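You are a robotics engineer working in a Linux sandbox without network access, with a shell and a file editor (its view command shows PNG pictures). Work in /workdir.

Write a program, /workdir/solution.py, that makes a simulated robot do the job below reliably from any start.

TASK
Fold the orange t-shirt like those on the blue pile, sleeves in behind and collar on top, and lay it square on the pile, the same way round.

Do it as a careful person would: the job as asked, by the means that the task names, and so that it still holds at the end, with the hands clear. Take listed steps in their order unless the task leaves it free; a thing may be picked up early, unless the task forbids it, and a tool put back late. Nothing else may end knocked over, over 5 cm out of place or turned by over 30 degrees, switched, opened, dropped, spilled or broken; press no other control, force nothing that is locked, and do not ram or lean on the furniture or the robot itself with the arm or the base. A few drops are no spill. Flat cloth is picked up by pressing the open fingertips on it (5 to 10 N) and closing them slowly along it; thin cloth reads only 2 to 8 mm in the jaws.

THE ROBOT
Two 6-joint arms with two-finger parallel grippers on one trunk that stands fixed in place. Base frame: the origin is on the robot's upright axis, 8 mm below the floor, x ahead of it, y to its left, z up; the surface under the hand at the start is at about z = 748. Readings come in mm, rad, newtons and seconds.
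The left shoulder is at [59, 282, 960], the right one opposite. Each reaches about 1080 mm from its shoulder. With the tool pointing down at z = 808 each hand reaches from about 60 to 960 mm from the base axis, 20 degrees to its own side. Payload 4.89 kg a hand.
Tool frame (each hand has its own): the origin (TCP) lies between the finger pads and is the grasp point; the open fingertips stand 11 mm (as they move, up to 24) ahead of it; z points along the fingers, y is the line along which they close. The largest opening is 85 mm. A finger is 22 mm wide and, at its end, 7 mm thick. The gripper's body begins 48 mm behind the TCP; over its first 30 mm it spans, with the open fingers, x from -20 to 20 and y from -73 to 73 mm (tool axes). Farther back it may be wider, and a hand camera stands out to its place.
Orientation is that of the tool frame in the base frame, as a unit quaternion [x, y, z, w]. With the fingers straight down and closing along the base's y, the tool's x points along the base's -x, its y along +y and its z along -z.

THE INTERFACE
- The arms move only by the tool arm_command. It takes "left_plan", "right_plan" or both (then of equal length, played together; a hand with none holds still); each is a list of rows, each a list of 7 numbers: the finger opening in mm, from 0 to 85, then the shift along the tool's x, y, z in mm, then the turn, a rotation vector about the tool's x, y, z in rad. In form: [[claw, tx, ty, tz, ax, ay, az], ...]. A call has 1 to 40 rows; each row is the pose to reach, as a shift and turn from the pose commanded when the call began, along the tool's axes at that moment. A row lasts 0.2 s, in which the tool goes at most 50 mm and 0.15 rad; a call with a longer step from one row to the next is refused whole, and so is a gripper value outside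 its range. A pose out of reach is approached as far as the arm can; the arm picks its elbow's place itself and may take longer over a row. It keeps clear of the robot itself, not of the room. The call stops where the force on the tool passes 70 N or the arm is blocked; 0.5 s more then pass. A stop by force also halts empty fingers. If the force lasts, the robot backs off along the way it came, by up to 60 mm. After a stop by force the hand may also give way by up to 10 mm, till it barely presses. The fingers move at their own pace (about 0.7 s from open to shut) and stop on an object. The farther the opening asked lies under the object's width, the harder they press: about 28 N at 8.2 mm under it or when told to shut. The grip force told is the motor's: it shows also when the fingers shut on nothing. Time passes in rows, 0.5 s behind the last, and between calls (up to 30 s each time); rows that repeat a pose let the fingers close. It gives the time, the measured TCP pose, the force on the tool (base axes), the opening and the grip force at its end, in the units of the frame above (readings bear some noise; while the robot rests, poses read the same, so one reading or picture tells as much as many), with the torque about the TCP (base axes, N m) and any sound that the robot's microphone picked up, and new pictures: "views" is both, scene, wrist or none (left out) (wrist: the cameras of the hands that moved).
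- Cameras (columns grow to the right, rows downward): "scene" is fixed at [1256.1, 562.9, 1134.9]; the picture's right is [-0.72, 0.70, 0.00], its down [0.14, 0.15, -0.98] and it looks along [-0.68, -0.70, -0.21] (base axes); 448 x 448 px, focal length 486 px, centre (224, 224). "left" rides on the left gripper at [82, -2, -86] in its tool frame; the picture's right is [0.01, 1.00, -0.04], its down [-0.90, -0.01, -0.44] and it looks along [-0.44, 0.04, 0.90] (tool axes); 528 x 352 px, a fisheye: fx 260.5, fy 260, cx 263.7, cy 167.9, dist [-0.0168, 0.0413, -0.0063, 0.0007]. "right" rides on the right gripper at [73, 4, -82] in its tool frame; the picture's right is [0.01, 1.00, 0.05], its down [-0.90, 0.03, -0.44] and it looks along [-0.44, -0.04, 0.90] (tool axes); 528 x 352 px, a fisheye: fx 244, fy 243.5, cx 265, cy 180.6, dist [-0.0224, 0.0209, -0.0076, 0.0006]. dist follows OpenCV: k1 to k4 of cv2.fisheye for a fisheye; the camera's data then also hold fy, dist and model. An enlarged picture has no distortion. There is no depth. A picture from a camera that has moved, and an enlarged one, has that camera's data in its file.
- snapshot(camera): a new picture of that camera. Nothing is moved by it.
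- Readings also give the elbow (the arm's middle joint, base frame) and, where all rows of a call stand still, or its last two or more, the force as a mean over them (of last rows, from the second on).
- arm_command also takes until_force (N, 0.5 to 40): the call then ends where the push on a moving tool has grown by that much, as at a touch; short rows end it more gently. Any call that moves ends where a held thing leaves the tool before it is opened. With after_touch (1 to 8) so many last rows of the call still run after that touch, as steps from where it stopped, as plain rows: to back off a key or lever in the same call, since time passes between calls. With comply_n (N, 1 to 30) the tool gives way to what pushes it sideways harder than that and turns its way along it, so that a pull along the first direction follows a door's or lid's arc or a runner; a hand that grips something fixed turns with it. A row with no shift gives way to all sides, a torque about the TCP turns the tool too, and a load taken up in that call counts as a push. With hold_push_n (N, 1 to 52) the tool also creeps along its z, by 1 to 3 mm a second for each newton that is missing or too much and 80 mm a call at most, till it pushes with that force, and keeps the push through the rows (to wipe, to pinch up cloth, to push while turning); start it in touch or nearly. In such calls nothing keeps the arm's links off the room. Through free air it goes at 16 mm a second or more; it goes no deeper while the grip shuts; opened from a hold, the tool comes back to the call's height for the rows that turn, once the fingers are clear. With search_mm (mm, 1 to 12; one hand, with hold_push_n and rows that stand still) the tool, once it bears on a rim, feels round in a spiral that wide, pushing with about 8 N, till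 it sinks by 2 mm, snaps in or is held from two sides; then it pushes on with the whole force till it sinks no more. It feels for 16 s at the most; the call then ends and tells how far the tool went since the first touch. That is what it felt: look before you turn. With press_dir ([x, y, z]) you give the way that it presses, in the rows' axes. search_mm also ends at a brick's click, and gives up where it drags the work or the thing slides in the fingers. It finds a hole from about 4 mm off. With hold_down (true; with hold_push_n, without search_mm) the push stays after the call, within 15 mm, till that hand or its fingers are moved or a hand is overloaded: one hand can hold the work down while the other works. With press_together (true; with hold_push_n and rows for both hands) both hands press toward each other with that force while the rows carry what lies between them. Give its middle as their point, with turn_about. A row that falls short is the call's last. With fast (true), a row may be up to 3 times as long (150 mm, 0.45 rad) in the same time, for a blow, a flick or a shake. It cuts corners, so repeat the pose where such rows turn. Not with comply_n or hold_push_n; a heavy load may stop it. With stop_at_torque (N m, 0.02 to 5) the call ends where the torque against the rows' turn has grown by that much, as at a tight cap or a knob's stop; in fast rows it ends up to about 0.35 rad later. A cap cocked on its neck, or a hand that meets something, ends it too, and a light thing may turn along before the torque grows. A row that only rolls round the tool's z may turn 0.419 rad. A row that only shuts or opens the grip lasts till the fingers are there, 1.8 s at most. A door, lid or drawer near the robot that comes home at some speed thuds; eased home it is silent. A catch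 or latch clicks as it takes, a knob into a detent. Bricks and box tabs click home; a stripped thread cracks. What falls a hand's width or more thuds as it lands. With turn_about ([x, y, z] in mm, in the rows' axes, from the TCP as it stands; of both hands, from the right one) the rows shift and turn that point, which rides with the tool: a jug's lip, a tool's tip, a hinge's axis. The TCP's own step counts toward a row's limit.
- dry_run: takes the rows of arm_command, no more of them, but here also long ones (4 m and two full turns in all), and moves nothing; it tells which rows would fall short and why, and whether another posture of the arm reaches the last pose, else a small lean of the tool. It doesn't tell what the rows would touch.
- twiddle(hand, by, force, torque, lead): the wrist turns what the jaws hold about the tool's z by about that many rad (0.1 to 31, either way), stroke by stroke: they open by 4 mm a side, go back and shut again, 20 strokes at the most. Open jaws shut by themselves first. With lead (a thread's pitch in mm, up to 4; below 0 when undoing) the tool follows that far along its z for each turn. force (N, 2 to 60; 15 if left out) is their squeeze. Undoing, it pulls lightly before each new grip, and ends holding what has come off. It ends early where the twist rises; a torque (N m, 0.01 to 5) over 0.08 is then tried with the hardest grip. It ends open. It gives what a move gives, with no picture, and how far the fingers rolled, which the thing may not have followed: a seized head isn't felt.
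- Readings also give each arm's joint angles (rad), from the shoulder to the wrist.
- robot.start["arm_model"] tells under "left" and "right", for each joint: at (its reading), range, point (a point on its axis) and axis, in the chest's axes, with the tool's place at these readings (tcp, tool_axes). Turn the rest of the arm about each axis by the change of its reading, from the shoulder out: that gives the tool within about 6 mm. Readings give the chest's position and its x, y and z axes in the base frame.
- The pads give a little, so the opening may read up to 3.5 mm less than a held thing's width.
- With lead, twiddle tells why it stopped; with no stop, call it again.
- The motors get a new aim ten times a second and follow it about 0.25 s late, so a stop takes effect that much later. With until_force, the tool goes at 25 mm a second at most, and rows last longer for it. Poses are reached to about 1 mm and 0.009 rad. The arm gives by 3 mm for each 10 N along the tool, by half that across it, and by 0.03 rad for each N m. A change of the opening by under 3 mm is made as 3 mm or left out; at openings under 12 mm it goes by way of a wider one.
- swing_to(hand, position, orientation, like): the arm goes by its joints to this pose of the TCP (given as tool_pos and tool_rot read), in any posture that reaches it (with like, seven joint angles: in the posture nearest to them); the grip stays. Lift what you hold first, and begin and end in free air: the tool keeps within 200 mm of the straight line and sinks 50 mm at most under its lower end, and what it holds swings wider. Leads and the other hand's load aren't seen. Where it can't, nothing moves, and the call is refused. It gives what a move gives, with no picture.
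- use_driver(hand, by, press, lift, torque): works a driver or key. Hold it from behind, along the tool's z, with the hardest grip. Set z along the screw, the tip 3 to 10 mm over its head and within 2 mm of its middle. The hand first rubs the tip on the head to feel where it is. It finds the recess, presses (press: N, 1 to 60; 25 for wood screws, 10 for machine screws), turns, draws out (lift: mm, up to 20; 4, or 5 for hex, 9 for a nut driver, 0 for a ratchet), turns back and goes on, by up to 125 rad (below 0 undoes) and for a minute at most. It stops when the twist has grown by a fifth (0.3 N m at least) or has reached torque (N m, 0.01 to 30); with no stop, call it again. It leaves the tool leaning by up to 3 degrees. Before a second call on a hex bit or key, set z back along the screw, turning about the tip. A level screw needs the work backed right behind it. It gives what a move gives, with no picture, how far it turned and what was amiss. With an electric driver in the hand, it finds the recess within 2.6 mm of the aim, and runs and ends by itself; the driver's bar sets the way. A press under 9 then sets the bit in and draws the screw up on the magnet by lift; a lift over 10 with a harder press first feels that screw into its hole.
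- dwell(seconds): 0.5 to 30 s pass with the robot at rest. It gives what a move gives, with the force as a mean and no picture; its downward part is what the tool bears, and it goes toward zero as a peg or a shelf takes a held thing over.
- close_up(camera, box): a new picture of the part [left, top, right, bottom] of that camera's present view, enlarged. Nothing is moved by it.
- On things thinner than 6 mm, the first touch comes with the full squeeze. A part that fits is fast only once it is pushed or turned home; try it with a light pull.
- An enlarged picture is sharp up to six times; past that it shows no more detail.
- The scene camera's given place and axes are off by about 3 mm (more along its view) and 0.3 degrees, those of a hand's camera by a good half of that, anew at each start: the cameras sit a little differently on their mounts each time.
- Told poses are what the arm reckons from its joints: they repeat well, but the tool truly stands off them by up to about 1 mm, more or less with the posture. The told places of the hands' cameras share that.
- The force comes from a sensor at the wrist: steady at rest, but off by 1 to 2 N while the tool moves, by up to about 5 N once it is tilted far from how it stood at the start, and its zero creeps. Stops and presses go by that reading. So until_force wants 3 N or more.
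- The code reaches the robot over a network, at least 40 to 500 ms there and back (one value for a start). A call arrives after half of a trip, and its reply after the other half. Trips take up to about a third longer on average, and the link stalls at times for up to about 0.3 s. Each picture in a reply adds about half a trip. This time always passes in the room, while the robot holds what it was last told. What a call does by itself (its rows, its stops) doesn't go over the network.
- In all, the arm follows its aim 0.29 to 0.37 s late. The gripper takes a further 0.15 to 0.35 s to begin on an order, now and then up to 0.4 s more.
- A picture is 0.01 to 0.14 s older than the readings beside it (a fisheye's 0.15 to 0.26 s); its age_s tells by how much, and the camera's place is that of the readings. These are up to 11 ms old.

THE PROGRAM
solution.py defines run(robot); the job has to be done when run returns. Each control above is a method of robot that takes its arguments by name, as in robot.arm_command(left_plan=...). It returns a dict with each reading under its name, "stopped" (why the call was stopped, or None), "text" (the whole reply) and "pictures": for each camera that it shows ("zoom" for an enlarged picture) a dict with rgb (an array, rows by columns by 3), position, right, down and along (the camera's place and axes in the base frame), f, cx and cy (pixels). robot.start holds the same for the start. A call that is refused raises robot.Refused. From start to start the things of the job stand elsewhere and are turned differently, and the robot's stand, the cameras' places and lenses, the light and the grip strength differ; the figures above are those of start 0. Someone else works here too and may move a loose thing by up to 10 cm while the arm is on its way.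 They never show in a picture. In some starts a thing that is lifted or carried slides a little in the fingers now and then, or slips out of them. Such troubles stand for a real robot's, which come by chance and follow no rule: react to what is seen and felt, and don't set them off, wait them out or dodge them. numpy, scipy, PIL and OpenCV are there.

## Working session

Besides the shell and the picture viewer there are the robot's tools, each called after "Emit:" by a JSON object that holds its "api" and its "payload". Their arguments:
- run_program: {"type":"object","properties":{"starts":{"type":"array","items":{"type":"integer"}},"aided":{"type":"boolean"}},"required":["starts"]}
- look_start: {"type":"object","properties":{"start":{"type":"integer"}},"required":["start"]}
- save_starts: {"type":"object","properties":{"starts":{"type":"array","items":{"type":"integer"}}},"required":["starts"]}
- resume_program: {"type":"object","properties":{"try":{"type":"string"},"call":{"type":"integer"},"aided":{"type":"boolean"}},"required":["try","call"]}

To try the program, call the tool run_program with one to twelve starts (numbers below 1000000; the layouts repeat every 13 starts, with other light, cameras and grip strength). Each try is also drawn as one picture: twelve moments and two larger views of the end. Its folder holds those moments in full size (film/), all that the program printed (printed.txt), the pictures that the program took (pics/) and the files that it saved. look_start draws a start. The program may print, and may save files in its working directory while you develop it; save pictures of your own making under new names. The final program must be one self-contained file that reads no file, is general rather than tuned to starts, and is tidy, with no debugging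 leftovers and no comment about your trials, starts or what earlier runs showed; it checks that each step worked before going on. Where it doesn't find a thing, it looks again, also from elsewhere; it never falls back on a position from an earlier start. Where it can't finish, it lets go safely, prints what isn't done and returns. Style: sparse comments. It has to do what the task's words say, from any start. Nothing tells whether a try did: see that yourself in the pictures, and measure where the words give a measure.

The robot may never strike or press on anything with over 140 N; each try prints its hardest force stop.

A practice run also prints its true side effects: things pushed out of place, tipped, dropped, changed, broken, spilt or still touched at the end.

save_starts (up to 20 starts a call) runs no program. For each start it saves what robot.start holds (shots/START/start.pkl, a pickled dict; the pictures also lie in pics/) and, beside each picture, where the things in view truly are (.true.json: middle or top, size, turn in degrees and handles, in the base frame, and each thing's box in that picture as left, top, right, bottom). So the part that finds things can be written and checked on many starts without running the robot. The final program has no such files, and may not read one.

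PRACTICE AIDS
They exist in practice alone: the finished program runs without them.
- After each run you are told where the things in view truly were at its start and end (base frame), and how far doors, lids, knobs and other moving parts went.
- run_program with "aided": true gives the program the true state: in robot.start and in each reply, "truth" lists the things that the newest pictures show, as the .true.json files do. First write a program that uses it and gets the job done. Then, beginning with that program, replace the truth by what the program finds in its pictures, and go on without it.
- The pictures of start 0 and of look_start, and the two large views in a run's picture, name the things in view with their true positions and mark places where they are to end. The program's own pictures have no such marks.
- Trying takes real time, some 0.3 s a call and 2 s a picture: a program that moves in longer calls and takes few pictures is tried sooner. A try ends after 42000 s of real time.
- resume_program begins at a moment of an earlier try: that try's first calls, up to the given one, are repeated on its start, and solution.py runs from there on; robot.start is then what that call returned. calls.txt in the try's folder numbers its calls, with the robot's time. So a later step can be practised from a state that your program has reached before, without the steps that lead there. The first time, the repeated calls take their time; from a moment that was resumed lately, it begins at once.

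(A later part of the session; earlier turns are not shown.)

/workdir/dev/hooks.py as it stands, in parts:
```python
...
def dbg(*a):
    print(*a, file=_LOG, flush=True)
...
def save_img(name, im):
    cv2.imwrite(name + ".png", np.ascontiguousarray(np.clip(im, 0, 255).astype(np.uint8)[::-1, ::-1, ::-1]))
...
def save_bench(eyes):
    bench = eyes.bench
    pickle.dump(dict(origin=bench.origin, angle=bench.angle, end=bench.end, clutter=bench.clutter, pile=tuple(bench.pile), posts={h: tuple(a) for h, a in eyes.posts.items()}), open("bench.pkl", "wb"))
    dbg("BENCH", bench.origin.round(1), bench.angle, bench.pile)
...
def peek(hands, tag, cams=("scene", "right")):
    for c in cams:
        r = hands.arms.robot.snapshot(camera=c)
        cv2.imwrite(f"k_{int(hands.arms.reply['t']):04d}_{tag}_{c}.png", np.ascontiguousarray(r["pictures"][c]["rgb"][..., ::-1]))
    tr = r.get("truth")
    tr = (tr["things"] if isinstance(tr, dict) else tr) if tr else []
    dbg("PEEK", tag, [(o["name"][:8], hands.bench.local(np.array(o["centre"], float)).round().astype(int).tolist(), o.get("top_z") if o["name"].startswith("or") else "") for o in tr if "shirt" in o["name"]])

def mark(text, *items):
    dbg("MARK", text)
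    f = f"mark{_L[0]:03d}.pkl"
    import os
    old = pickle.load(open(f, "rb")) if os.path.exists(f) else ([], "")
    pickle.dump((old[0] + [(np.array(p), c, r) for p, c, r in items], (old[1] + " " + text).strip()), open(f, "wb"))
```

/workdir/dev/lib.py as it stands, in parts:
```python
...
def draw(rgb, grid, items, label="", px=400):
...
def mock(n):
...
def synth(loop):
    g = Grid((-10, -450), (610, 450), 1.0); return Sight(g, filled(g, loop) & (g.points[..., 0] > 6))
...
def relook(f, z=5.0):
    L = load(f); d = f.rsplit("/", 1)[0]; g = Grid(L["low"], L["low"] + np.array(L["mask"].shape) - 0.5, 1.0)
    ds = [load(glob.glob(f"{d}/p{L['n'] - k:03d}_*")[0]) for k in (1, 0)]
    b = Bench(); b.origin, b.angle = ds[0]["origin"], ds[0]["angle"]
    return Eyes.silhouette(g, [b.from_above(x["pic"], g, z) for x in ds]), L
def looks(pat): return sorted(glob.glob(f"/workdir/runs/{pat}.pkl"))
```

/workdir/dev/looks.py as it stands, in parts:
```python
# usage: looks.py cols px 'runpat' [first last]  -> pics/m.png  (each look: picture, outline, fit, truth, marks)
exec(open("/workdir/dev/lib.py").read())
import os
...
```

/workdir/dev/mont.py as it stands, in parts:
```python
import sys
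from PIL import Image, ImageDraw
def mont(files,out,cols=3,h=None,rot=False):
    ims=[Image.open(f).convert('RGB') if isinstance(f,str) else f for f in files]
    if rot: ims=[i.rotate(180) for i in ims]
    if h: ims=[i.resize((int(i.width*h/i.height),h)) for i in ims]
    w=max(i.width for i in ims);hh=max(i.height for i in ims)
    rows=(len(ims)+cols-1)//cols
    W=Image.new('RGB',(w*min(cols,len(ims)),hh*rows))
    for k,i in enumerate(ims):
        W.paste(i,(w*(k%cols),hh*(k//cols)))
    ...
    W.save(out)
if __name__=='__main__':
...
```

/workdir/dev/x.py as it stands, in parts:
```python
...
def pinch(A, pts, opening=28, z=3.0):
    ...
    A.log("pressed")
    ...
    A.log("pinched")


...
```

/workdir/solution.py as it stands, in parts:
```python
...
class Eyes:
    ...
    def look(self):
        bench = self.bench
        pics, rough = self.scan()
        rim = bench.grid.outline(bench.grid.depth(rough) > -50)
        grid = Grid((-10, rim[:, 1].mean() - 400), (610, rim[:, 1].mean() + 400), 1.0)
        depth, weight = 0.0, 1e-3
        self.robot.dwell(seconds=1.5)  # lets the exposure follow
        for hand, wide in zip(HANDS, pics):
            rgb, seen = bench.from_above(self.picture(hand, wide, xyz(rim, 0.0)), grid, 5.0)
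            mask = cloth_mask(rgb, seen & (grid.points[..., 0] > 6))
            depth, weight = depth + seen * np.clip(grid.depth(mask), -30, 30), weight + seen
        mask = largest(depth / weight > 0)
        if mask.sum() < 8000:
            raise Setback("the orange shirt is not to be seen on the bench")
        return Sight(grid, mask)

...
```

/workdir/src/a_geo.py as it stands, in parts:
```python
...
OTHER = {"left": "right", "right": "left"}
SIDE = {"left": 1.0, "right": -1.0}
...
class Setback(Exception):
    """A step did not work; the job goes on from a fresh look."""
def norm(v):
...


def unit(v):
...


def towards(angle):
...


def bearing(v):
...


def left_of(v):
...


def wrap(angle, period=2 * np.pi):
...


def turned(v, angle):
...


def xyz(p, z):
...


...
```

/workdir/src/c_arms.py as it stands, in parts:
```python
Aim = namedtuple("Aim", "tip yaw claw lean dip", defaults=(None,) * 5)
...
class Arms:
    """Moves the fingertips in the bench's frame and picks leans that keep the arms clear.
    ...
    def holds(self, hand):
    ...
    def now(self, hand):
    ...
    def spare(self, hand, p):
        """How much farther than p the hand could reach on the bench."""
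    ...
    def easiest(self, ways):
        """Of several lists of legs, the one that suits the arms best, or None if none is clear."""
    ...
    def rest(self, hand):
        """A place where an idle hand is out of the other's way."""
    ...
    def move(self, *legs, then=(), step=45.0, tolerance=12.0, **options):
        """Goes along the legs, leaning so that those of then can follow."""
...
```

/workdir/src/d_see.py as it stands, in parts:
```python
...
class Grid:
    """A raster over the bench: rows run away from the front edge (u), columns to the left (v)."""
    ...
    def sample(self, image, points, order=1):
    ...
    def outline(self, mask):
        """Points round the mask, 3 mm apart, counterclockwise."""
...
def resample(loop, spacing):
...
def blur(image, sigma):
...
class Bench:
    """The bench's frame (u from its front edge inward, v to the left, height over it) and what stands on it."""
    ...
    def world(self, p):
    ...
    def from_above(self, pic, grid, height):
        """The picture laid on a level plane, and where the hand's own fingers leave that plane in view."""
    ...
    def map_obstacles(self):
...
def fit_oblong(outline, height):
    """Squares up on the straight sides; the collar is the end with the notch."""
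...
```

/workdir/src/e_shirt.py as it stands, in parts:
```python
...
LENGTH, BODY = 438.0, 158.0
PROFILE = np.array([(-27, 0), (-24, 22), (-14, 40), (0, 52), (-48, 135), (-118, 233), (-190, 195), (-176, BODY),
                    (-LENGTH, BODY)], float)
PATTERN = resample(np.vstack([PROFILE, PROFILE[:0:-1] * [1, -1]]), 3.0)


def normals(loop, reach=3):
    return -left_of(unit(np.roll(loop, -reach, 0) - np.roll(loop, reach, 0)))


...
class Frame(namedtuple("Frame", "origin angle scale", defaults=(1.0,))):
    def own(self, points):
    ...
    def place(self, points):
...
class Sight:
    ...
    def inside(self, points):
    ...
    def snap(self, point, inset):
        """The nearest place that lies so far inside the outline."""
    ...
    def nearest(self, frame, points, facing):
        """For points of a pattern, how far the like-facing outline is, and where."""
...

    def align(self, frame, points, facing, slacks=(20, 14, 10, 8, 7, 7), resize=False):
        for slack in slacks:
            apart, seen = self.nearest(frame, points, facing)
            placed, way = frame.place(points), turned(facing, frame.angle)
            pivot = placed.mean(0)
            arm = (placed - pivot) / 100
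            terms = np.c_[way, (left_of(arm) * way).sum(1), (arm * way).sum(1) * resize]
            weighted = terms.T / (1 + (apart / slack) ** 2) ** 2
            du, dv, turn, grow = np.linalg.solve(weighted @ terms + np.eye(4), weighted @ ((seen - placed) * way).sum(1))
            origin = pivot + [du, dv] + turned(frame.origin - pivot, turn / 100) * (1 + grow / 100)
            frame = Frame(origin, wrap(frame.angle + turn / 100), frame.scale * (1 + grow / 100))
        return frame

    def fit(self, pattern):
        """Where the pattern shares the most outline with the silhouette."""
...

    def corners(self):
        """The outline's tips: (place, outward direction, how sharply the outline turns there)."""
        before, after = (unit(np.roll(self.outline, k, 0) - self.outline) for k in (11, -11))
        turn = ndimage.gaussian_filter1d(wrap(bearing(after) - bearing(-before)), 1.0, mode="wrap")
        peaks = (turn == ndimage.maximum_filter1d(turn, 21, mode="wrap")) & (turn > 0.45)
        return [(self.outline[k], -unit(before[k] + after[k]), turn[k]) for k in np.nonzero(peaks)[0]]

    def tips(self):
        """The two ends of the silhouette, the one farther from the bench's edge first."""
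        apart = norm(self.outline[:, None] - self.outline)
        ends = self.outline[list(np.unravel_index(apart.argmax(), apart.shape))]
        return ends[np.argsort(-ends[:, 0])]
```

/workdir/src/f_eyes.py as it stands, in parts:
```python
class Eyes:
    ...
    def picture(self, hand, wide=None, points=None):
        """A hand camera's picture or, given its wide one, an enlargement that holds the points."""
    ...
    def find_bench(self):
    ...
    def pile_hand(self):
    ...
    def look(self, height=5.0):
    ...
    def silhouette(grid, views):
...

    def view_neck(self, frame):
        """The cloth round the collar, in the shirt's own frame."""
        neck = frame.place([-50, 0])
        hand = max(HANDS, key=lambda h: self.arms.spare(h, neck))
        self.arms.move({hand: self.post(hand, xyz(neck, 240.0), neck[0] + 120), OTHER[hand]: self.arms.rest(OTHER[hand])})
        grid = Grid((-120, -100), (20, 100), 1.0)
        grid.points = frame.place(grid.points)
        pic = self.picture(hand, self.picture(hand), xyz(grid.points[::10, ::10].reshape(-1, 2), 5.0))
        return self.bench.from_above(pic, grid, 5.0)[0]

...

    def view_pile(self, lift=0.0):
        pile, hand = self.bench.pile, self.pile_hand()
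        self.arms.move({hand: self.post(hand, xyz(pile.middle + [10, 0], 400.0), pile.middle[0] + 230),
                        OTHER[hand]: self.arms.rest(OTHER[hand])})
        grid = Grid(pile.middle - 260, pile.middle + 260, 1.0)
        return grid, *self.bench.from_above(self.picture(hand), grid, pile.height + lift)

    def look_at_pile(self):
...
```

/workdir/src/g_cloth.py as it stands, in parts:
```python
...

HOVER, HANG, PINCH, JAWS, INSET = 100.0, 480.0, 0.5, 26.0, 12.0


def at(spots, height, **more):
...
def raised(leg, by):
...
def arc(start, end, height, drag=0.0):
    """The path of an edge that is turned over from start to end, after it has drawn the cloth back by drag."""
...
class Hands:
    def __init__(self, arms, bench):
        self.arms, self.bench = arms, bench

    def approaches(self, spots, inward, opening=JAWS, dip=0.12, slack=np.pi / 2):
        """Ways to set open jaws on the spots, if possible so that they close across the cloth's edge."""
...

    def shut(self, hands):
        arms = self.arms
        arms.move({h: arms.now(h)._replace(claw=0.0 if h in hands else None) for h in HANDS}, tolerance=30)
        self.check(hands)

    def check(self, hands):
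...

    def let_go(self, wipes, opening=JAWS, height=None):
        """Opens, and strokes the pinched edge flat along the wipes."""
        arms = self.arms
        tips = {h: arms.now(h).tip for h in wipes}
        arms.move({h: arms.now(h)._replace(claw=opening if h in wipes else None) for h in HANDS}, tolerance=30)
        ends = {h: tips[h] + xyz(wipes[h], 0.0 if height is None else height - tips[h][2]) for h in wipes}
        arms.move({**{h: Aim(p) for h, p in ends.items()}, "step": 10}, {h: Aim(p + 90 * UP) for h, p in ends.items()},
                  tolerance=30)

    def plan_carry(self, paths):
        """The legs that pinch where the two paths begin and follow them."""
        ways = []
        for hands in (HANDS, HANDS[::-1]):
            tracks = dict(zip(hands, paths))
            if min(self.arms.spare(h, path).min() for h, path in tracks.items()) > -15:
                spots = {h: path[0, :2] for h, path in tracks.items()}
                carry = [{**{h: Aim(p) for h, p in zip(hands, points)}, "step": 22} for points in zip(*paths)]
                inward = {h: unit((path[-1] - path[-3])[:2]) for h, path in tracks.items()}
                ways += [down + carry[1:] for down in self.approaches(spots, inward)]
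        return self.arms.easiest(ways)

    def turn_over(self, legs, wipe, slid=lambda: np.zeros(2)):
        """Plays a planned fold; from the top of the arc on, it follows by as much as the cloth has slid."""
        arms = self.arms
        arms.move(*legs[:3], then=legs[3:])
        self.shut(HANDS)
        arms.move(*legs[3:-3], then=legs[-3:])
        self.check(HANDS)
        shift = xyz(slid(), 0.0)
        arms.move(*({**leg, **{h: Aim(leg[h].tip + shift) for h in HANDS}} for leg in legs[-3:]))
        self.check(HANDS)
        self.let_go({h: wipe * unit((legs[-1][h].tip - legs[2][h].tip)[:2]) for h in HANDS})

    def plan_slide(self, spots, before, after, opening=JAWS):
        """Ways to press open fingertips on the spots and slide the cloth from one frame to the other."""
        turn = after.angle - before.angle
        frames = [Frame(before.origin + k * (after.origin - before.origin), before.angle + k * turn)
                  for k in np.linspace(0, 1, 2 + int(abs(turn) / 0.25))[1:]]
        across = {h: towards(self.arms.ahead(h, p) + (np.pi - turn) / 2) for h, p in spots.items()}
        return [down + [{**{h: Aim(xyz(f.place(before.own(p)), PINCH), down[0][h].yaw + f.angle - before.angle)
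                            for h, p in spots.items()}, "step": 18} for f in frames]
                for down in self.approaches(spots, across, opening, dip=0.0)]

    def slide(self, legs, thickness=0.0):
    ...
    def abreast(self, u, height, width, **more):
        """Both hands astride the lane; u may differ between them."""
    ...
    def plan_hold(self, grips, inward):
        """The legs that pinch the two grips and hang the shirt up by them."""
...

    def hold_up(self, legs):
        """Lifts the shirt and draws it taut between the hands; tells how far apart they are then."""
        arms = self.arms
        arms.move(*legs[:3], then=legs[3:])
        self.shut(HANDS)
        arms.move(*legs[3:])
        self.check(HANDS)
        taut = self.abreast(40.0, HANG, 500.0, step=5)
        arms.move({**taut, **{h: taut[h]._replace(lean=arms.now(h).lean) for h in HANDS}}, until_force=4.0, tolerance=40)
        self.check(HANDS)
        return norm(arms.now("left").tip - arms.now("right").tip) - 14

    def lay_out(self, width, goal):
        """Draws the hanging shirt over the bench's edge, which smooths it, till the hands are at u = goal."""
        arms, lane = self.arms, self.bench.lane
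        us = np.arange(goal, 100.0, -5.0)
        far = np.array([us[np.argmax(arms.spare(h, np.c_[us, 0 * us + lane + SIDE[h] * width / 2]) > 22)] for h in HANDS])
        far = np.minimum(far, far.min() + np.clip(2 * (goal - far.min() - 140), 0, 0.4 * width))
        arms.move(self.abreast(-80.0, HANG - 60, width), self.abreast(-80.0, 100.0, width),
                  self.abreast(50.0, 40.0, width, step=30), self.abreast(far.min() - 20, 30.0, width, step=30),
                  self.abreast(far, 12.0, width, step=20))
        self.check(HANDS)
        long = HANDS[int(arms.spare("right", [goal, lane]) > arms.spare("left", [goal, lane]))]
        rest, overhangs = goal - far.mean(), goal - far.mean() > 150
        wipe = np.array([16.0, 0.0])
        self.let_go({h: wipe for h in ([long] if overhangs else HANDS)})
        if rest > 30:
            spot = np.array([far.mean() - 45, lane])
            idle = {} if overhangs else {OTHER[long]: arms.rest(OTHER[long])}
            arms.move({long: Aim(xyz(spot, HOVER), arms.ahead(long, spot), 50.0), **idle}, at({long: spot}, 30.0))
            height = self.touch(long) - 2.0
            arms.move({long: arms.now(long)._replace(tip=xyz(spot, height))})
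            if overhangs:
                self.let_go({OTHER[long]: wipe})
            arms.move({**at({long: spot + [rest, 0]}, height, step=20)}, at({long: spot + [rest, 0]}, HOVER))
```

View /workdir/pics/m.png

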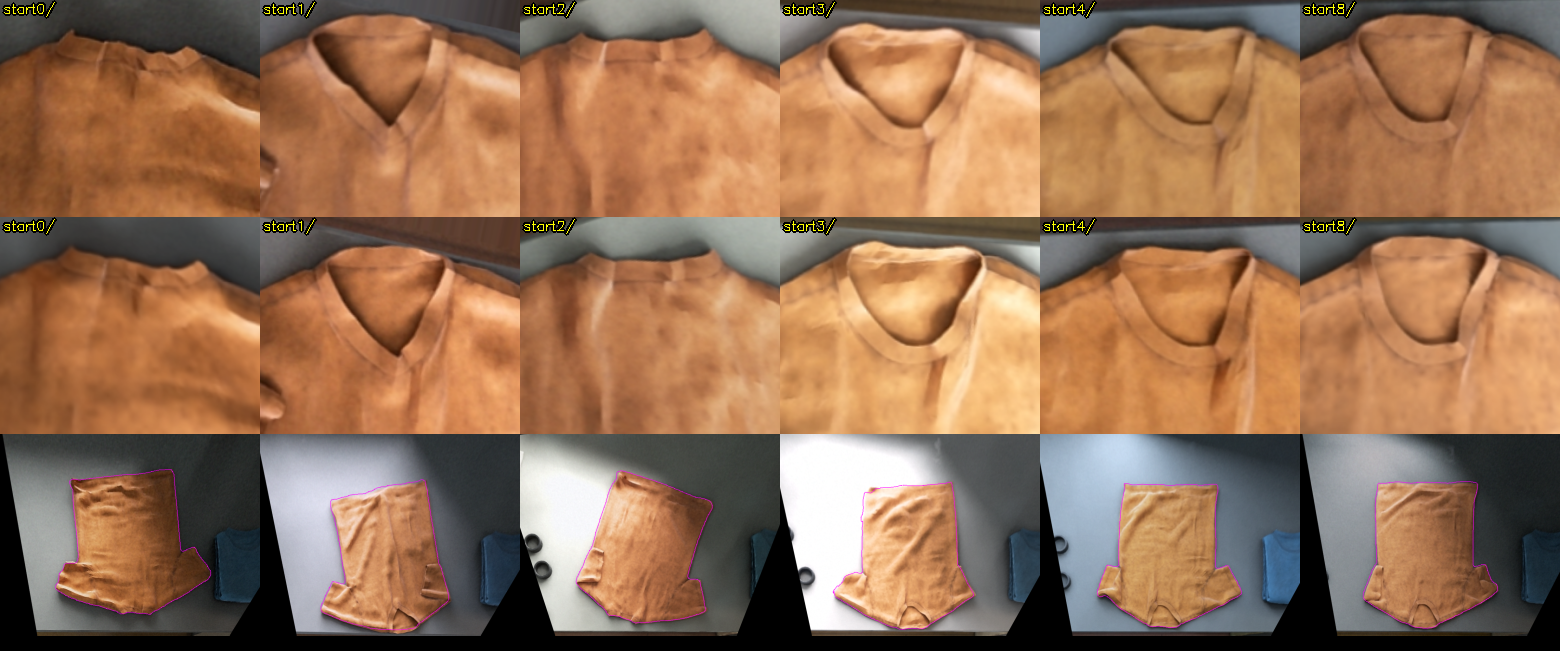

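```bash
cd /workdir && python3 - <<'E'
s=open('src/e_shirt.py').read()
a=s.index("    def corners(self):"); b=s.index("    def tips(self):")
s=s[:a]+'''    def match(self, frame, part=slice(None)):
        """The share of that part of the flat shirt's outline which the silhouette follows."""
        return np.mean(self.nearest(frame, PATTERN, normals(PATTERN))[0][part] < 12)

    def extent(self, frame, start, way):
        """How far the cloth reaches along a line in the frame."""
        steps = np.arange(300.0)
        return np.argmax(self.inside(frame.place(np.array(start) + steps[:, None] * np.array(way))) < 0) - 0.5

    def neckline(self, frame):
        """How plainly a front neckline shows below the collar: the step in brightness that runs all round it."""
        fan = towards(np.pi + np.linspace(-1.25, 1.25, 36))[:, None] * np.arange(14.0, 70.0)[:, None]
        points = frame.place(fan + [-30, 0])
        steps = []
        for rgb, _ in self.views:
            light = blur(np.log(self.grid.sample(rgb[..., 1], points) + 10), 1.2)
            rise = (light[:, 5:] - light[:, :-5]) * (self.inside(points) > 5)[:, 5:]
            steps.append(np.percentile(abs(rise).max(1), 30))
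        return np.mean(steps)

'''+s[b:]
s=s.replace('''

def normals(loop''','''HEM = PATTERN[:, 0] < 2 - LENGTH
SHOULDERS = PATTERN[:, 0] > -50
TRUNK = np.array([(a, b) for a in np.linspace(25 - LENGTH, -65, 12) for b in (-132, -66, 0, 66, 132)])


def normals(loop''')
open('src/e_shirt.py','w').write(s)

s=open('src/f_eyes.py').read()
a=s.index("    def view_neck"); b=s.index("    def view_pile")
s=s[:a]+s[b:]
s=s.replace('''    def view_pile(self, lift=0.0):''','''    def view_pile(self, lift):''').replace('''        return grid, *self.bench.from_above(self.picture(hand), grid, pile.height + lift)
''','''        self.robot.dwell(seconds=1.5)
        return grid, *self.bench.from_above(self.picture(hand), grid, pile.height + lift)
''')
open('src/f_eyes.py','w').write(s)

s=open('src/g_cloth.py').read()
a=s.index("    def plan_carry"); b=s.index("    def plan_slide")
s=s[:a]+'''    def reach(self, tracks):
        """The reach that is to spare when each hand takes one of the two tracks."""
        return max(min(self.arms.spare(h, t).min() for h, t in zip(hands, tracks)) for hands in (HANDS, HANDS[::-1]))

    def plan_fold(self, paths, **pinch):
        """The legs that pinch where the two paths begin and follow them."""
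        ways = []
        for hands in (HANDS, HANDS[::-1]):
            tracks = dict(zip(hands, paths))
            if min(self.arms.spare(h, path).min() for h, path in tracks.items()) > 0:
                spots = {h: path[0, :2] for h, path in tracks.items()}
                carry = [{**{h: Aim(p) for h, p in zip(hands, points)}, "step": 22} for points in zip(*paths)]
                inward = {h: unit((path[-1] - path[-3])[:2]) for h, path in tracks.items()}
                ways += [down + carry[1:] for down in self.approaches(spots, inward, **pinch)]
        return self.arms.easiest(ways)

    def fold(self, legs, wipe):
        """Plays a planned fold. Where a hand loses the cloth, the other takes its part back."""
        arms = self.arms
        onward = {h: unit((legs[-1][h].tip - legs[-3][h].tip)[:2]) for h in HANDS}
        self.pinch(legs)
        arms.move(*legs[3:-4], then=legs[-4:])
        if not all(arms.holds(h) for h in HANDS):
            arms.move(*legs[-6:-9:-1], raised(legs[-9], 10.0))
            self.let_go({h: -wipe * onward[h] for h in HANDS})
            raise Setback("the cloth slipped out of a hand")
        arms.move(*legs[-4:])
        self.let_go({h: wipe * onward[h] for h in HANDS})

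'''+s[b:]
s=s.replace('''    def shut(self, hands):
        arms = self.arms
''','''    def pinch(self, legs):
        """Plays the approach with which the legs begin, and shuts the jaws."""
        arms, hands = self.arms, [h for h in HANDS if h in legs[1]]
        arms.move(*legs[:3], then=legs[3:])
''')
a=s.index("    def hold_up"); b=s.index("    def lay_out")
s=s[:a]+'''    def hold_up(self, legs, widest):
        """Lifts the shirt and draws it taut between the hands; tells how far apart they are to stay."""
        arms = self.arms
        self.pinch(legs)
        arms.move(*legs[3:])
        self.check(HANDS)
        apart = self.abreast(40.0, HANG, widest, step=3)
        slack = arms.move({**apart, **{h: apart[h]._replace(lean=arms.now(h).lean) for h in HANDS}},
                          until_force=3.5, tolerance=40)
        width = norm(arms.now("left").tip - arms.now("right").tip) - (0 if slack else 14)
        arms.move(self.abreast(30.0, HANG, width))
        self.check(HANDS)
        return width

'''+s[b:]
s+='''
    def pulls(self, sight):
        """Pulls of one hand that keep the shirt on free bench: the spot pressed, and its frame afterwards."""
        rim = sight.outline[::8]
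        spread = norm(sight.cloth - sight.middle).mean() ** 2
        room = min(8.0, self.bench.grid.sample(self.bench.room, rim).min())
        for spot in (sight.snap(p, 35.0) for p in sight.outline[::22]):
            for off in (0.0, -0.3, 0.3, -0.6, 0.6) if spot[0] > 25 else ():
                way, angle = turned(unit(spot - sight.middle), off), 0.0
                for length in range(25, 200, 25):
                    arm = turned(spot - sight.middle, angle)
                    angle += 25 * left_of(arm) @ way / (spread + arm @ arm)
                    after = Frame(spot + length * way, angle)
                    moved = after.place(rim - spot)
                    if (self.bench.grid.sample(self.bench.room, moved).min() >= room and after.origin[0] > 25
                            and -20 < moved[:, 0].min() and moved[:, 0].max() < 570):
                        yield spot, after, 0.1 * length + 15 * abs(off)

    def bring(self, sight, frame, lack, works=lambda frame: True):
        """Pulls the shirt along the bench to where its frame lacks least and, if possible, the next step works."""
        arms, options = self.arms, []
        for spot, after, effort in self.pulls(sight):
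            hand = max(HANDS, key=lambda h: arms.spare(h, [spot, after.origin]).min())
            if arms.spare(hand, [spot, after.origin]).min() > 20:
                moved = Frame(after.place(frame.origin - spot), frame.angle + after.angle, frame.scale)
                options.append((lack(moved) + effort, moved, ({hand: spot}, Frame(spot, 0.0), after)))
        options = sorted(options, key=lambda option: option[0])[:30]
        for _, _, pull in itertools.chain((option for option in options if works(option[1])), options):
            legs = arms.easiest(self.plan_slide(*pull, 50.0))
            if legs:
                return self.slide(legs)
        raise Setback("the shirt cannot be pulled into reach")

    def swivel(self, sight, angle):
        """Turns the spread shirt on the bench under both hands, as much of the angle as one stroke allows."""
        before = Frame(sight.middle, 0.0)
        rim = [sight.snap(sight.middle + 150 * towards(a), 45.0) for a in np.arange(12) * np.pi / 6]
        for most in (1.1, 0.8, 0.5):
            after = Frame(np.array([235.0, self.bench.lane]), np.clip(angle, -most, most))
            pairs = [(rim[k], rim[(k + n) % 12]) for k in range(12) for n in (4, 6, 8)]
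            pairs = [dict(zip(HANDS, pair)) for pair in sorted(pairs, key=lambda pair: -norm(pair[0] - pair[1]))]
            for spots in pairs:
                if all(self.arms.spare(h, [p, after.place(before.own(p))]).min() > 25 for h, p in spots.items()):
                    legs = self.arms.easiest(self.plan_slide(spots, before, after))
                    if legs:
                        return self.slide(legs)
        raise Setback("the shirt cannot be turned")

    def stack(self, packet, grip, goal):
        """Draws the folded shirt up on the pile by its side: steeply, so that it does not push the pile along."""
        arms, pile = self.arms, self.bench.pile
        side = np.sign(packet.own(grip)[1])
        inward, back = (-side * left_of(towards(angle)) for angle in (packet.angle, pile.angle))
        climb = [xyz(goal + d * back, pile.height + z) for d, z in CLIMB if d < (grip - goal) @ back]
        legs = arms.easiest([down + [{h: Aim(p, down[0][h].yaw + wrap(pile.angle - packet.angle)), "step": 16} for p in climb]
                             for h in HANDS for down in self.approaches({h: grip}, {h: inward}, 46.0, 0.28, 0.0)])
        if legs is None:
            raise Setback("no hand can take the folded shirt to the pile")
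        hand = next(h for h in HANDS if h in legs[1])
        self.pinch(legs)
        arms.move(*legs[3:-5], then=legs[-5:])
        self.check([hand])
        arms.move(*legs[-5:])
        self.let_go({hand: -12 * back}, 40.0)

    def put_down(self):
        """Lays what the hands still hold along the front of the bench, and lets go."""
        arms, lane = self.arms, self.bench.lane
        tips = {h: arms.now(h).tip for h in HANDS}
        holding = [h for h in HANDS if arms.holds(h)]
        if self.hanging and len(holding) == 1:
            h, = holding
            arms.move({k: Aim(xyz(tips[k], HANG if k == h else max(tips[k][2], 250.0))) for k in HANDS}, tolerance=40)
            arms.move({**at({h: [130, lane]}, 560.0), OTHER[h]: arms.rest(OTHER[h])},
                      *(at({h: [130, lane + SIDE[h] * v]}, z, step=30) for v, z in ((-190, 540), (220, 90), (250, 15))),
                      tolerance=40)
        elif self.hanging and holding:
            width = norm(tips["left"] - tips["right"])
            arms.move(self.abreast(40.0, HANG, width), self.abreast(150.0, 20.0, width), tolerance=40)
        self.hanging = False
        low = [h for h in HANDS if arms.claw[h] == 0 or arms.now(h).tip[2] < 60]
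        if low:
            self.let_go({h: np.zeros(2) for h in low}, 40.0)
'''
s=s.replace("        self.arms, self.bench = arms, bench\n","        self.arms, self.bench, self.hanging = arms, bench, False\n")
s=s.replace('''        self.pinch(legs)
        arms.move(*legs[3:])
''','''        self.pinch(legs)
        self.hanging = True
        arms.move(*legs[3:])
''').replace('''        self.check(HANDS)
        long =''','''        self.check(HANDS)
        self.hanging = False
        long =''').replace('''26.0, 12.0
''','''26.0, 12.0
CLIMB = ((320, 40), (200, 95), (120, 115), (70, 112), (30, 78), (8, 38), (0, 16))  # (way to go, height over the pile)
''').replace("def let_go(self, wipes, opening=JAWS, height=None):","def let_go(self, wipes, opening=JAWS):").replace("xyz(wipes[h], 0.0 if height is None else height - tips[h][2])","xyz(wipes[h], 0.0)")
open('src/g_cloth.py','w').write(s)
E
cat > src/h_job.py <<'E'


# ---------------------------------------------------------------- the job

class Job:
    """Each step begins with a fresh look. The shirt is folded face down, with its collar toward the robot."""

    def __init__(self, robot):
        self.bench = Bench()
        self.arms = Arms(robot, self.bench)
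        self.eyes = Eyes(robot, self.arms, self.bench)
        self.hands = Hands(self.arms, self.bench)
        self.step, self.sides, self.heap_turned = self.survey, [], False

    def survey(self):
        self.eyes.find_bench()
        self.step = self.spread

    def spread(self):
        sight = self.eyes.look()
        frame = sight.fit(PATTERN)
        known = sight.match(frame) > 0.33
        collar = known and sight.match(frame, SHOULDERS) > 0.55
        face_up = collar and sight.neckline(frame) > 0.1
        flat = collar and sight.match(frame) > 0.55 and sight.inside(frame.place(TRUNK)).min() > 0
        askew = wrap(np.pi - frame.angle)
        mark(f"m={sight.match(frame):.2f} h={sight.match(frame, HEM):.2f} s={sight.match(frame, SHOULDERS):.2f} n={sight.neckline(frame):.2f} t={sight.inside(frame.place(TRUNK)).min():.0f}\n", (frame.place(PATTERN), (0, 255, 0), 1))
        if face_up and abs(frame.angle) > 0.8:
            self.hands.swivel(sight, -frame.angle)
        elif flat and not face_up and abs(askew) < 0.5:
            self.sides = []
            self.fold_side(sight, frame)
        elif flat and not face_up and abs(askew) < 1.5:
            self.hands.swivel(sight, askew)
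        elif known and sight.match(frame, HEM) > 0.5 and abs(frame.angle) < 1.9:
            self.shake_out(sight, frame, [(-LENGTH, BODY), (-LENGTH, -BODY)], 1)
        elif collar and abs(askew) < 1.5:
            self.shake_out(sight, frame, [(-42, 125), (-42, -125)], -1)
        else:
            self.open_heap(sight)

    def open_heap(self, sight):
        arms, hands, tips = self.arms, self.hands, sight.tips()
        frame = Frame(sight.middle, 0.0)
        if norm(tips[0] - tips[1]) < 330 and not self.heap_turned:
            after = Frame(np.array([140.0, self.bench.lane]), wrap(np.pi / 2 - bearing(tips[0] - tips[1])))
            legs = arms.easiest([way for h in HANDS for way in hands.plan_slide({h: sight.middle}, frame, after, 85.0)])
            self.heap_turned = True
            if legs:
                return hands.slide(legs, 50.0)
        self.shake_out(sight, frame, frame.own(tips), 0)

    def shake_out(self, sight, frame, points, inward):
        """Hangs the shirt up by two points of the frame and lays it out again.

        Inward is 1 at the hem, -1 at the shoulders and 0 where the points are just the ends of a bundle.
        """
        hands = self.hands
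        points = np.array(points, float)
        grips = frame.own(np.array([sight.snap(p, INSET) for p in frame.place(points)]))
        mark(f"hold {inward}", (frame.place(grips), (255, 0, 0), 5))

        def overhang(f):
            return max(0.0, 14 - f.place(points)[:, 0].min())

        def plan(f):
            pair = f.place(grips)
            pair = dict(zip(HANDS, pair[np.argsort(-self.bench.world(xyz(pair, 0.0))[:, 1] - pair[:, 1])]))
            if not overhang(f) and all(self.arms.spare(h, p) > 0 for h, p in pair.items()):
                middle = f.place(frame.own(sight.middle))
                return hands.plan_hold(pair, {h: inward * towards(f.angle) if inward else unit(middle - p)
                                              for h, p in pair.items()})

        legs = plan(frame)
        if legs is None:
            return hands.bring(sight, frame, lambda f: max(0, 50 - hands.reach(f.place(grips)))
                               + 2 * max(0, 45 - f.place(points)[:, 0].min()), plan)
        widest = {1: 2 * (BODY - INSET) + 6, -1: 260.0, 0: 500.0}[inward]
        hands.lay_out(hands.hold_up(legs, widest), 435.0 if inward else 450.0)
        self.heap_turned = False

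    def refit(self, sight):
        """The frame of the partly folded shirt; a fold that has gone wrong sends the job back to spreading."""
        half = self.bench.pile.size[1] / 2
        limits = [side * (half if side in self.sides else 300) for side in (-1, 1)]
        pattern = resample(np.c_[PATTERN[:, 0], PATTERN[:, 1]][(PATTERN[:, 1] >= limits[0]) & (PATTERN[:, 1] <= limits[1])], 3.0)
        frame = sight.fit(pattern)
        kept = (pattern[:, 1] > limits[0] + 8) & (pattern[:, 1] < limits[1] - 8) | (len(self.sides) == 2)
        frame = sight.align(frame, pattern[kept], normals(pattern)[kept])
        edges = np.array([[sight.extent(frame, (a, 0), (0, side)) for a in np.linspace(-70, -410, 9)] for side in self.sides])
        mark(f"{edges[:, ::2].round().astype(int).tolist()}\n".replace(" ", ""), (frame.place(pattern), (0, 255, 0), 1))
        return frame

    def fold_on(self):
        sight = self.eyes.look(8.0)
        (self.fold_side if len(self.sides) < 2 else self.fold_half)(sight, self.refit(sight))

    def fold_side(self, sight, frame):
        hands, half = self.hands, self.bench.pile.size[1] / 2
        moves = {}
        for side in {1, -1} - set(self.sides):
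            moves[side] = []
            for point, height in (((-128, 235), 16.0 + 8 * len(self.sides)), ((22 - LENGTH, BODY), 11.0)):
                a, b = frame.own(sight.snap(frame.place(np.multiply(point, [1, side])), INSET))
                moves[side].append(((a, b), (a, side * (2 * half + 8) - b), height))

        def paths(f, side):
            return [arc(f.place(start), f.place(end), height) for start, end, height in moves[side]]

        def lack(f):
            return max(0, 40 - max(hands.reach(paths(f, side)) for side in moves))

        def plan(f):
            for side in sorted(moves, key=lambda side: -hands.reach(paths(f, side))):
                legs = hands.plan_fold(paths(f, side))
                if legs:
                    return side, legs

        found = plan(frame)
        if found is None:
            mark("bring")
            return hands.bring(sight, frame, lack, plan)
        mark("side", ([found[1][k][h].tip for h in HANDS for k in (2, -1)], (255, 0, 0), 5))
        hands.fold(found[1], 12.0)
        self.sides.append(found[0])
        self.step = self.fold_on

    def fold_half(self, sight, frame):
        hands = self.hands
        hem = -300 - np.median([sight.extent(frame, (-300, b), (-1, 0)) for b in (-60, -30, 0, 30, 60)])
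        top, foot = ([side * sight.extent(frame, (a, 0), (0, side)) for side in (1, -1)] for a in (-70, hem + 50))
        starts = np.array([(-32, top[0] - 24), (-32, top[1] + 24)])
        ends = np.c_[[hem + 2] * 2, starts[:, 1] + np.mean(foot) - np.mean(top)]

        def paths(f, drag):
            return [arc(f.place(start), f.place(end), 22.0, drag) for start, end in zip(starts, ends)]

        def drags(f):
            return np.arange(0.0, f.place([hem / 2, 0])[0] - 15, 20.0)

        def lack(f):
            reach = max((hands.reach(paths(f, drag)) for drag in drags(f)[-1:]), default=-100)
            return max(0, 20 - reach) + 2 * max(0, 60 - f.place(starts)[:, 0].min())

        def plan(f):
            if f.place(starts)[:, 0].min() > 35:
                for drag in sorted(drags(f), key=lambda drag: max(0, 110 - hands.reach(paths(f, drag))) + 0.1 * abs(drag - 100))[:4]:
                    legs = hands.plan_fold(paths(f, drag), opening=46.0, dip=0.15, slack=0.3)
                    if legs:
                        return legs

        legs = plan(frame)
        if legs is None:
            mark("bring")
            return hands.bring(sight, frame, lack, plan)
        mark("half", (frame.place(np.vstack([starts, ends])), (255, 0, 0), 5))
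        hands.fold(legs, 25.0)
        self.step = self.put_on_pile

    def put_on_pile(self):
        self.eyes.look_at_pile()
        sight, pile = self.eyes.look(12.0), self.bench.pile
        packet = fit_oblong(sight.outline, 20.0)
        packet = packet._replace(angle=pile.angle + wrap(packet.angle - pile.angle, np.pi / 2))
        mark(f"{packet.size.round()} {packet.angle:.2f}")
        side = -np.sign(pile.own(packet.middle)[1])
        along = packet.own(sight.middle)[0] - 4
        grip = sight.snap(packet.place([along, side * packet.size[1] / 2]), 16.0)
        self.hands.stack(packet, grip, pile.place(packet.own(grip) - [0, side * 4]))
        self.step = self.inspect

    def inspect(self):
        grid, rgb, seen = self.eyes.view_pile(12.0)
        sight = self.eyes.silhouette(grid, [(rgb, seen)])
        final(self, sight)
        self.step = None


def run(robot):
    job, setbacks = Job(robot), 0
    for _ in range(40):
        try:
            job.step()
        except (Setback, robot.Refused) as trouble:
            print(f"Setback: {trouble}")
            setbacks += 1
            job.hands.put_down()
        if job.step is None or setbacks > 3:
            break
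E
cat >> dev/hooks.py <<'E'
def final(job, sight):
    pile = job.bench.pile; p = pile.own(sight.outline); ob = fit_oblong(sight.outline, 0)
    im = sight.views[0][0].copy(); m = pile.inside(sight.grid.points) > 0; im[m & ~ndimage.binary_erosion(m)] = (0, 255, 255)
    save_img("final", im[100:-100, 100:-100]); peek(job.hands, "end", ("scene", job.eyes.pile_hand()))
    t = f"FINAL far/left {(p.max(0) - pile.size / 2).round()} near/right {(-p.min(0) - pile.size / 2).round()} size {ob.size.round()} turn {np.degrees(wrap(ob.angle - pile.angle)):.0f}"
    dbg(t); print(t)
_survey = Job.survey
def _survey2(self):
    _survey(self); save_bench(self.eyes)
Job.survey = _survey2
E
python3 - <<'E'
s=open('/workdir/dev/hooks.py').read()
s=s.replace('dbg("MARK", text)','dbg("MARK", text.strip())').replace('(old[1] + " " + text).strip()','old[1] + text + ("" if text.endswith("\\n") else " ")')
open('/workdir/dev/hooks.py','w').write(s)
E
cat > /tmp/a.py <<'E'
exec(open('/workdir/dev/lib.py').read())
import time,traceback
out=[]
def mark(t,*a): out.append(t.strip())
Hands.touch=lambda s,h: 3.0
for name in ("swivel","slide","lay_out","fold","stack"):
    def w(name,f): 
        def g(s,*a,**k): out.append(name); return f(s,*a,**k)
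        return g
    setattr(Hands,name,w(name,getattr(Hands,name)))
def mockjob(n):
    b,arms,eyes=mock(n); j=Job(arms.robot); j.bench,j.arms,j.eyes,j.hands=b,arms,eyes,Hands(arms,b); return j
for f in looks("031_*/look*"):
    s,L=relook(f); j=mockjob(int(f.split("start")[1].split("/")[0])%13); j.eyes.look=lambda *a:s; j.heap_turned=L["n"]>12
    j.bench.clutter=ndimage.binary_opening(j.bench.clutter,iterations=6); j.bench.map_obstacles()
    out[:]=[f[23:-4]]; t=time.time()
    try: j.spread()
    except Exception as e: out.append(repr(e)+str([t.name for t in traceback.extract_tb(e.__traceback__)[2:]]))
    print(*out,round(time.time()-t))
E
python3 /tmp/a.py
```

```text
0/look012 m=0.19 h=0.00 s=0.48 n=0.26 t=-199 slide 1
0/look016 m=0.19 h=0.00 s=0.46 n=0.13 t=-258 hold 0 lay_out 0
0/look020 m=0.56 h=0.92 s=0.44 n=0.24 t=-37 hold 1 lay_out 0
0/look024 m=0.85 h=1.00 s=0.56 n=0.10 t=15 bring slide 1
1/look012 m=0.19 h=0.00 s=0.48 n=0.23 t=-200 slide 1
1/look016 m=0.20 h=0.00 s=0.45 n=0.28 t=-122 hold 0 lay_out 0
1/look020 m=0.53 h=0.75 s=0.51 n=0.19 t=-13 hold 1 slide 0
1/look024 m=0.59 h=0.93 s=0.50 n=0.49 t=3 hold 0 lay_out 1
10/look012 m=0.20 h=0.00 s=0.56 n=0.23 t=-203 slide 1
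10/look016 m=0.18 h=0.00 s=0.40 n=0.21 t=-252 hold 0 lay_out 0
10/look020 m=0.44 h=0.96 s=0.05 n=0.13 t=-59 hold 1 lay_out 0
2/look012 m=0.21 h=0.00 s=0.55 n=0.21 t=-194 slide 1
2/look016 m=0.18 h=0.00 s=0.42 n=0.10 t=-247 hold 0 lay_out 0
2/look020 m=0.48 h=0.93 s=0.00 n=0.10 t=-27 hold 1 lay_out 0
2/look024 m=0.75 h=1.00 s=0.60 n=0.07 t=16 side fold 1
3/look012 m=0.20 h=0.00 s=0.56 n=0.19 t=-197 slide 1
3/look016 m=0.21 h=0.00 s=0.56 n=0.19 t=-156 hold 0 lay_out 0
3/look020 m=0.34 h=0.58 s=0.11 n=0.13 t=-27 hold 1 lay_out 0
3/look024 m=0.60 h=0.81 s=0.61 n=0.43 t=-12 swivel slide 0
4/look012 m=0.20 h=0.00 s=0.55 n=0.20 t=-226 slide 1
4/look016 m=0.20 h=0.00 s=0.51 n=0.18 t=-121 hold 0 lay_out 0
4/look020 m=0.41 h=0.78 s=0.34 n=0.16 t=-26 hold 1 lay_out 0
4/look024 m=0.66 h=0.92 s=0.61 n=0.26 t=5 swivel slide 0
6/look012 m=0.19 h=0.00 s=0.47 n=0.23 t=-189 slide 1
6/look016 m=0.18 h=0.00 s=0.39 n=0.13 t=-251 hold 0 lay_out 0
6/look020 m=0.71 h=0.84 s=0.37 n=0.14 t=-33 hold 1 lay_out 0
7/look012 m=0.19 h=0.00 s=0.49 n=0.20 t=-198 slide 1
7/look016 m=0.18 h=0.00 s=0.40 n=0.18 t=-250 hold 0 lay_out 0
7/look020 m=0.54 h=0.36 s=0.39 n=0.16 t=-31 hold 0 lay_out 0
8/look012 m=0.20 h=0.00 s=0.53 n=0.20 t=-156 slide 1
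8/look016 m=0.21 h=0.00 s=0.53 n=0.19 t=-115 hold 0 lay_out 0
8/look020 m=0.34 h=0.80 s=0.17 n=0.16 t=-28 hold 1 lay_out 0
8/look024 m=0.77 h=0.97 s=0.61 n=0.27 t=11 swivel slide 0
9/look012 m=0.20 h=0.00 s=0.50 n=0.23 t=-197 slide 1
```

```bash
cd /workdir && cp /tmp/a.py dev/policy.py && cat > /tmp/b.py <<'E'
exec(open('/workdir/dev/lib.py').read())
ims=[]; g=Grid((-470,-260),(30,260),1.0)
for f in looks("031_start[0248]/look024")+looks("018_start29/look*")[:1]+looks("031_start7/look020"):
    s,L=relook(f); fr=s.fit(PATTERN); rgb=s.views[0][0]
    crop=np.stack([s.grid.sample(rgb[...,c],fr.place(g.points)) for c in range(3)],-1); ims.append(draw(crop,g,[(PATTERN,(0,255,0),1)],f[18:25],420))
mont(ims,'/workdir/pics/m.png',6)
E
python3 /tmp/b.py
```

```text
(no output)
```

View /workdir/pics/m.png

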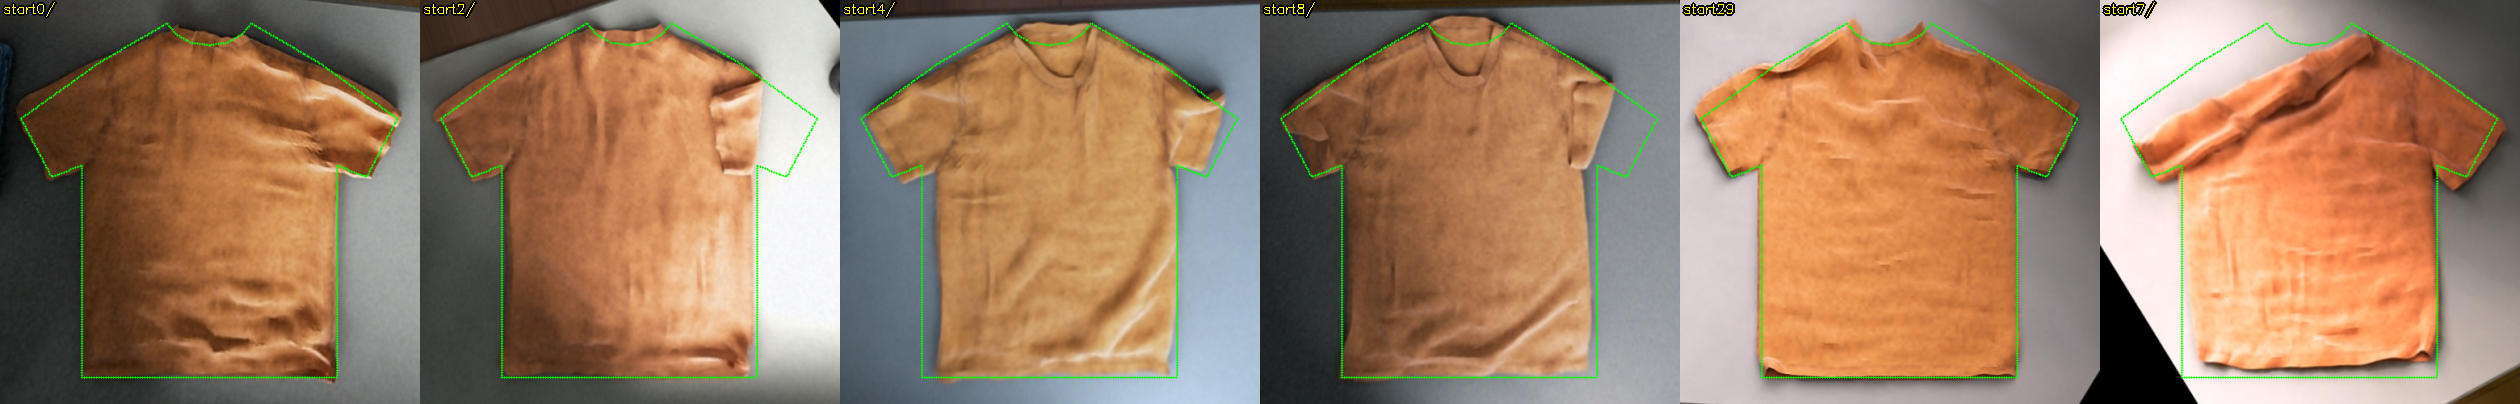

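```bash
cd /workdir && python3 - <<'E'
s=open('src/e_shirt.py').read()
a=s.index("PROFILE ="); b=s.index("PATTERN =")
s=s[:a]+'''PROFILE = np.array([(-13, 0), (-12, 30), (0, 49), (-46, 135), (-112, 235), (-188, 197), (-176, BODY), (-LENGTH, BODY)])
'''+s[b:]
s=s.replace('''HEM = PATTERN[:, 0] < 2 - LENGTH
SHOULDERS = PATTERN[:, 0] > -50
''','''HEM, WAIST = PATTERN[:, 0] < 2 - LENGTH, PATTERN[:, 0] < -240
SHOULDERS = (PATTERN[:, 0] > -60) & (abs(PATTERN[:, 1]) > 55)
''').replace('''        """The share of that part of the flat shirt's outline which the silhouette follows."""
        return np.mean(self.nearest(frame, PATTERN, normals(PATTERN))[0][part] < 12)
''','''        """The share of that part of the flat shirt's outline which the silhouette follows."""
        points, facing = PATTERN[part], normals(PATTERN)[part]
        return np.mean(self.nearest(self.align(frame, points, facing), points, facing)[0] < 12)
''').replace("def align(self, frame, points, facing, slacks=(20, 14, 10, 8, 7, 7), resize=False):","def align(self, frame, points, facing, slacks=(20, 14, 10, 8, 7, 7), resize=False):")
s=s.replace("+ 10), 1.2)\n            rise = (light[:, 5:] - light[:, :-5]) * (self.inside(points) > 5)[:, 5:]\n            steps.append(np.percentile(abs(rise).max(1), 30))","+ 10), 1.0)\n            rise = (light[:, 4:] - light[:, :-4]) * (self.inside(points) > 5)[:, 4:]\n            steps.append(np.percentile(abs(rise).max(1), 30))")
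open('src/e_shirt.py','w').write(s)
s=open('src/h_job.py').read()
s=s.replace("sight.neckline(frame) > 0.1\n","sight.neckline(frame) > 0.17\n").replace("sight.match(frame) > 0.33","sight.match(frame) > 0.3")
open('src/h_job.py','w').write(s)
E
sed -i 's|looks("031_\*/look\*")|looks(sys.argv[1])|' dev/policy.py; python3 dev/policy.py '031_*/look02*'
cat > /tmp/b.py <<'E'
import sys; sys.argv=['','none']
exec(open('/workdir/dev/policy.py').read())
# whole fold sequence on ideal silhouettes
for n in range(13):
    j=mockjob(n); j.bench.clutter=ndimage.binary_opening(j.bench.clutter,iterations=6); j.bench.map_obstacles(); st={"f":Frame(np.array([15.,j.bench.lane]),np.pi),"half":False}; out[:]=[n,j.bench.lane]; t=time.time()
    def look(*a):
        put(j.arms,j.eyes.posts); j.arms.claw=dict.fromkeys(HANDS,85.)
        lim=[s*(92 if s in j.sides else 300) for s in (-1,1)]; P=PATTERN[(PATTERN[:,1]>=lim[0])&(PATTERN[:,1]<=lim[1])]
        if st["half"]: P=np.c_[np.minimum(-460-P[:,0],-230),P[:,1]]
        s=synth(st["f"].place(P)); s.neckline=lambda f:0; return s
    j.eyes.look=look; j.eyes.look_at_pile=lambda:None
    def slide(legs,*a):
        h=[h for h in HANDS if h in legs[1]][0]; p,q=legs[2][h],legs[-1][h]; f=st["f"]; st["f"]=Frame(q.tip[:2]+turned(f.origin-p.tip[:2],q.yaw-p.yaw),f.angle+q.yaw-p.yaw); out.append(f"{st['f'].origin.round()}{np.degrees(wrap(st['f'].angle-np.pi)):.0f}")
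    j.hands.slide=slide
    def mark(t,*a):
        if t in("side","half"): out.append(t)
    of=j.hands.fold
    def fold(legs,w):
        of(legs,w); out.pop()
        if len(j.sides)==2:
            st["half"]=True; d=(legs[-9]["left"].tip-legs[2]["left"].tip)[:2]; st["f"]=st["f"]._replace(origin=st["f"].origin+d); out.append(round(norm(d)))
    j.hands.fold=fold; j.step=j.spread
    try:
        for k in range(10):
            j.step()
            if j.step==j.inspect: break
    except Exception as e: out.append(repr(e)+str([t.name for t in traceback.extract_tb(e.__traceback__)[1:]]))
    print(*out,round(time.time()-t))
E
cp /tmp/b.py dev/ideal.py; python3 dev/ideal.py
```

```text
0/look020 m=0.53 h=0.96 s=0.50 n=0.22 t=-38 hold 1 lay_out 0
0/look024 m=0.94 h=1.00 s=0.95 n=0.09 t=15 bring slide 1
1/look020 m=0.55 h=0.78 s=1.00 n=0.16 t=-15 hold 1 slide 1
1/look024 m=0.60 h=0.92 s=0.90 n=0.47 t=2 swivel slide 0
10/look020 m=0.45 h=0.94 s=0.50 n=0.13 t=-59 hold 1 lay_out 0
2/look020 m=0.45 h=0.85 s=0.63 n=0.09 t=-27 hold 1 lay_out 1
2/look024 m=0.86 h=1.00 s=1.00 n=0.07 t=16 side fold 1
3/look020 m=0.37 h=0.76 s=0.63 n=0.11 t=-27 hold 1 lay_out 0
3/look024 m=0.59 h=0.82 s=1.00 n=0.44 t=-12 swivel slide 0
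4/look020 m=0.42 h=0.77 s=0.96 n=0.15 t=-26 hold 1 lay_out 0
4/look024 m=0.67 h=0.92 s=1.00 n=0.28 t=-3 swivel slide 0
6/look020 m=0.72 h=0.95 s=0.60 n=0.13 t=-33 hold 1 lay_out 0
7/look020 m=0.49 h=0.87 s=1.00 n=0.21 t=-28 hold 1 lay_out 0
8/look020 m=0.33 h=0.80 s=0.83 n=0.13 t=-28 hold 1 lay_out 0
8/look024 m=0.76 h=0.96 s=1.00 n=0.27 t=11 swivel slide 0
0 52.0 [-19. 119.]-0 side [-25. -31.]-0 side [47. 38.]-0 half 240 stack 3
1 20.0 side [-16. -48.]0 side [ 57. -75.]4 [ 37. -91.]4 [ 58. -77.]4 [ 39. -92.]4 [ 57. -83.]6 [ 38. -99.]6 [ 58. -84.]6 4
2 54.0 side side half 200 stack 2
3 38.0 side [ -7. 123.]-4 side [36. 98.]-4 half 200 stack 4
4 48.0 side [-16. -20.]0 side [ 28. -43.]0 half 220 stack 4
5 14.0 side side half 200 stack 2
6 14.0 side side half 120 stack 2
7 4.0 side [-14. 117.]-5 side [ 35. 120.]-5 half 220 stack 3
8 58.0 side [-12. 175.]7 side [ 37. 164.]7 half 220 stack 3
9 46.0 side [-16. -22.]0 side [ 57. -40.]0 half 260 stack 3
10 74.0 side [-10. -98.]8 side [ 50. -53.]8 half 240 stack 3
11 14.0 side side half 180 stack 2
12 14.0 side [-7. 99.]-4 side [36. 74.]-4 half 220 stack 4
```

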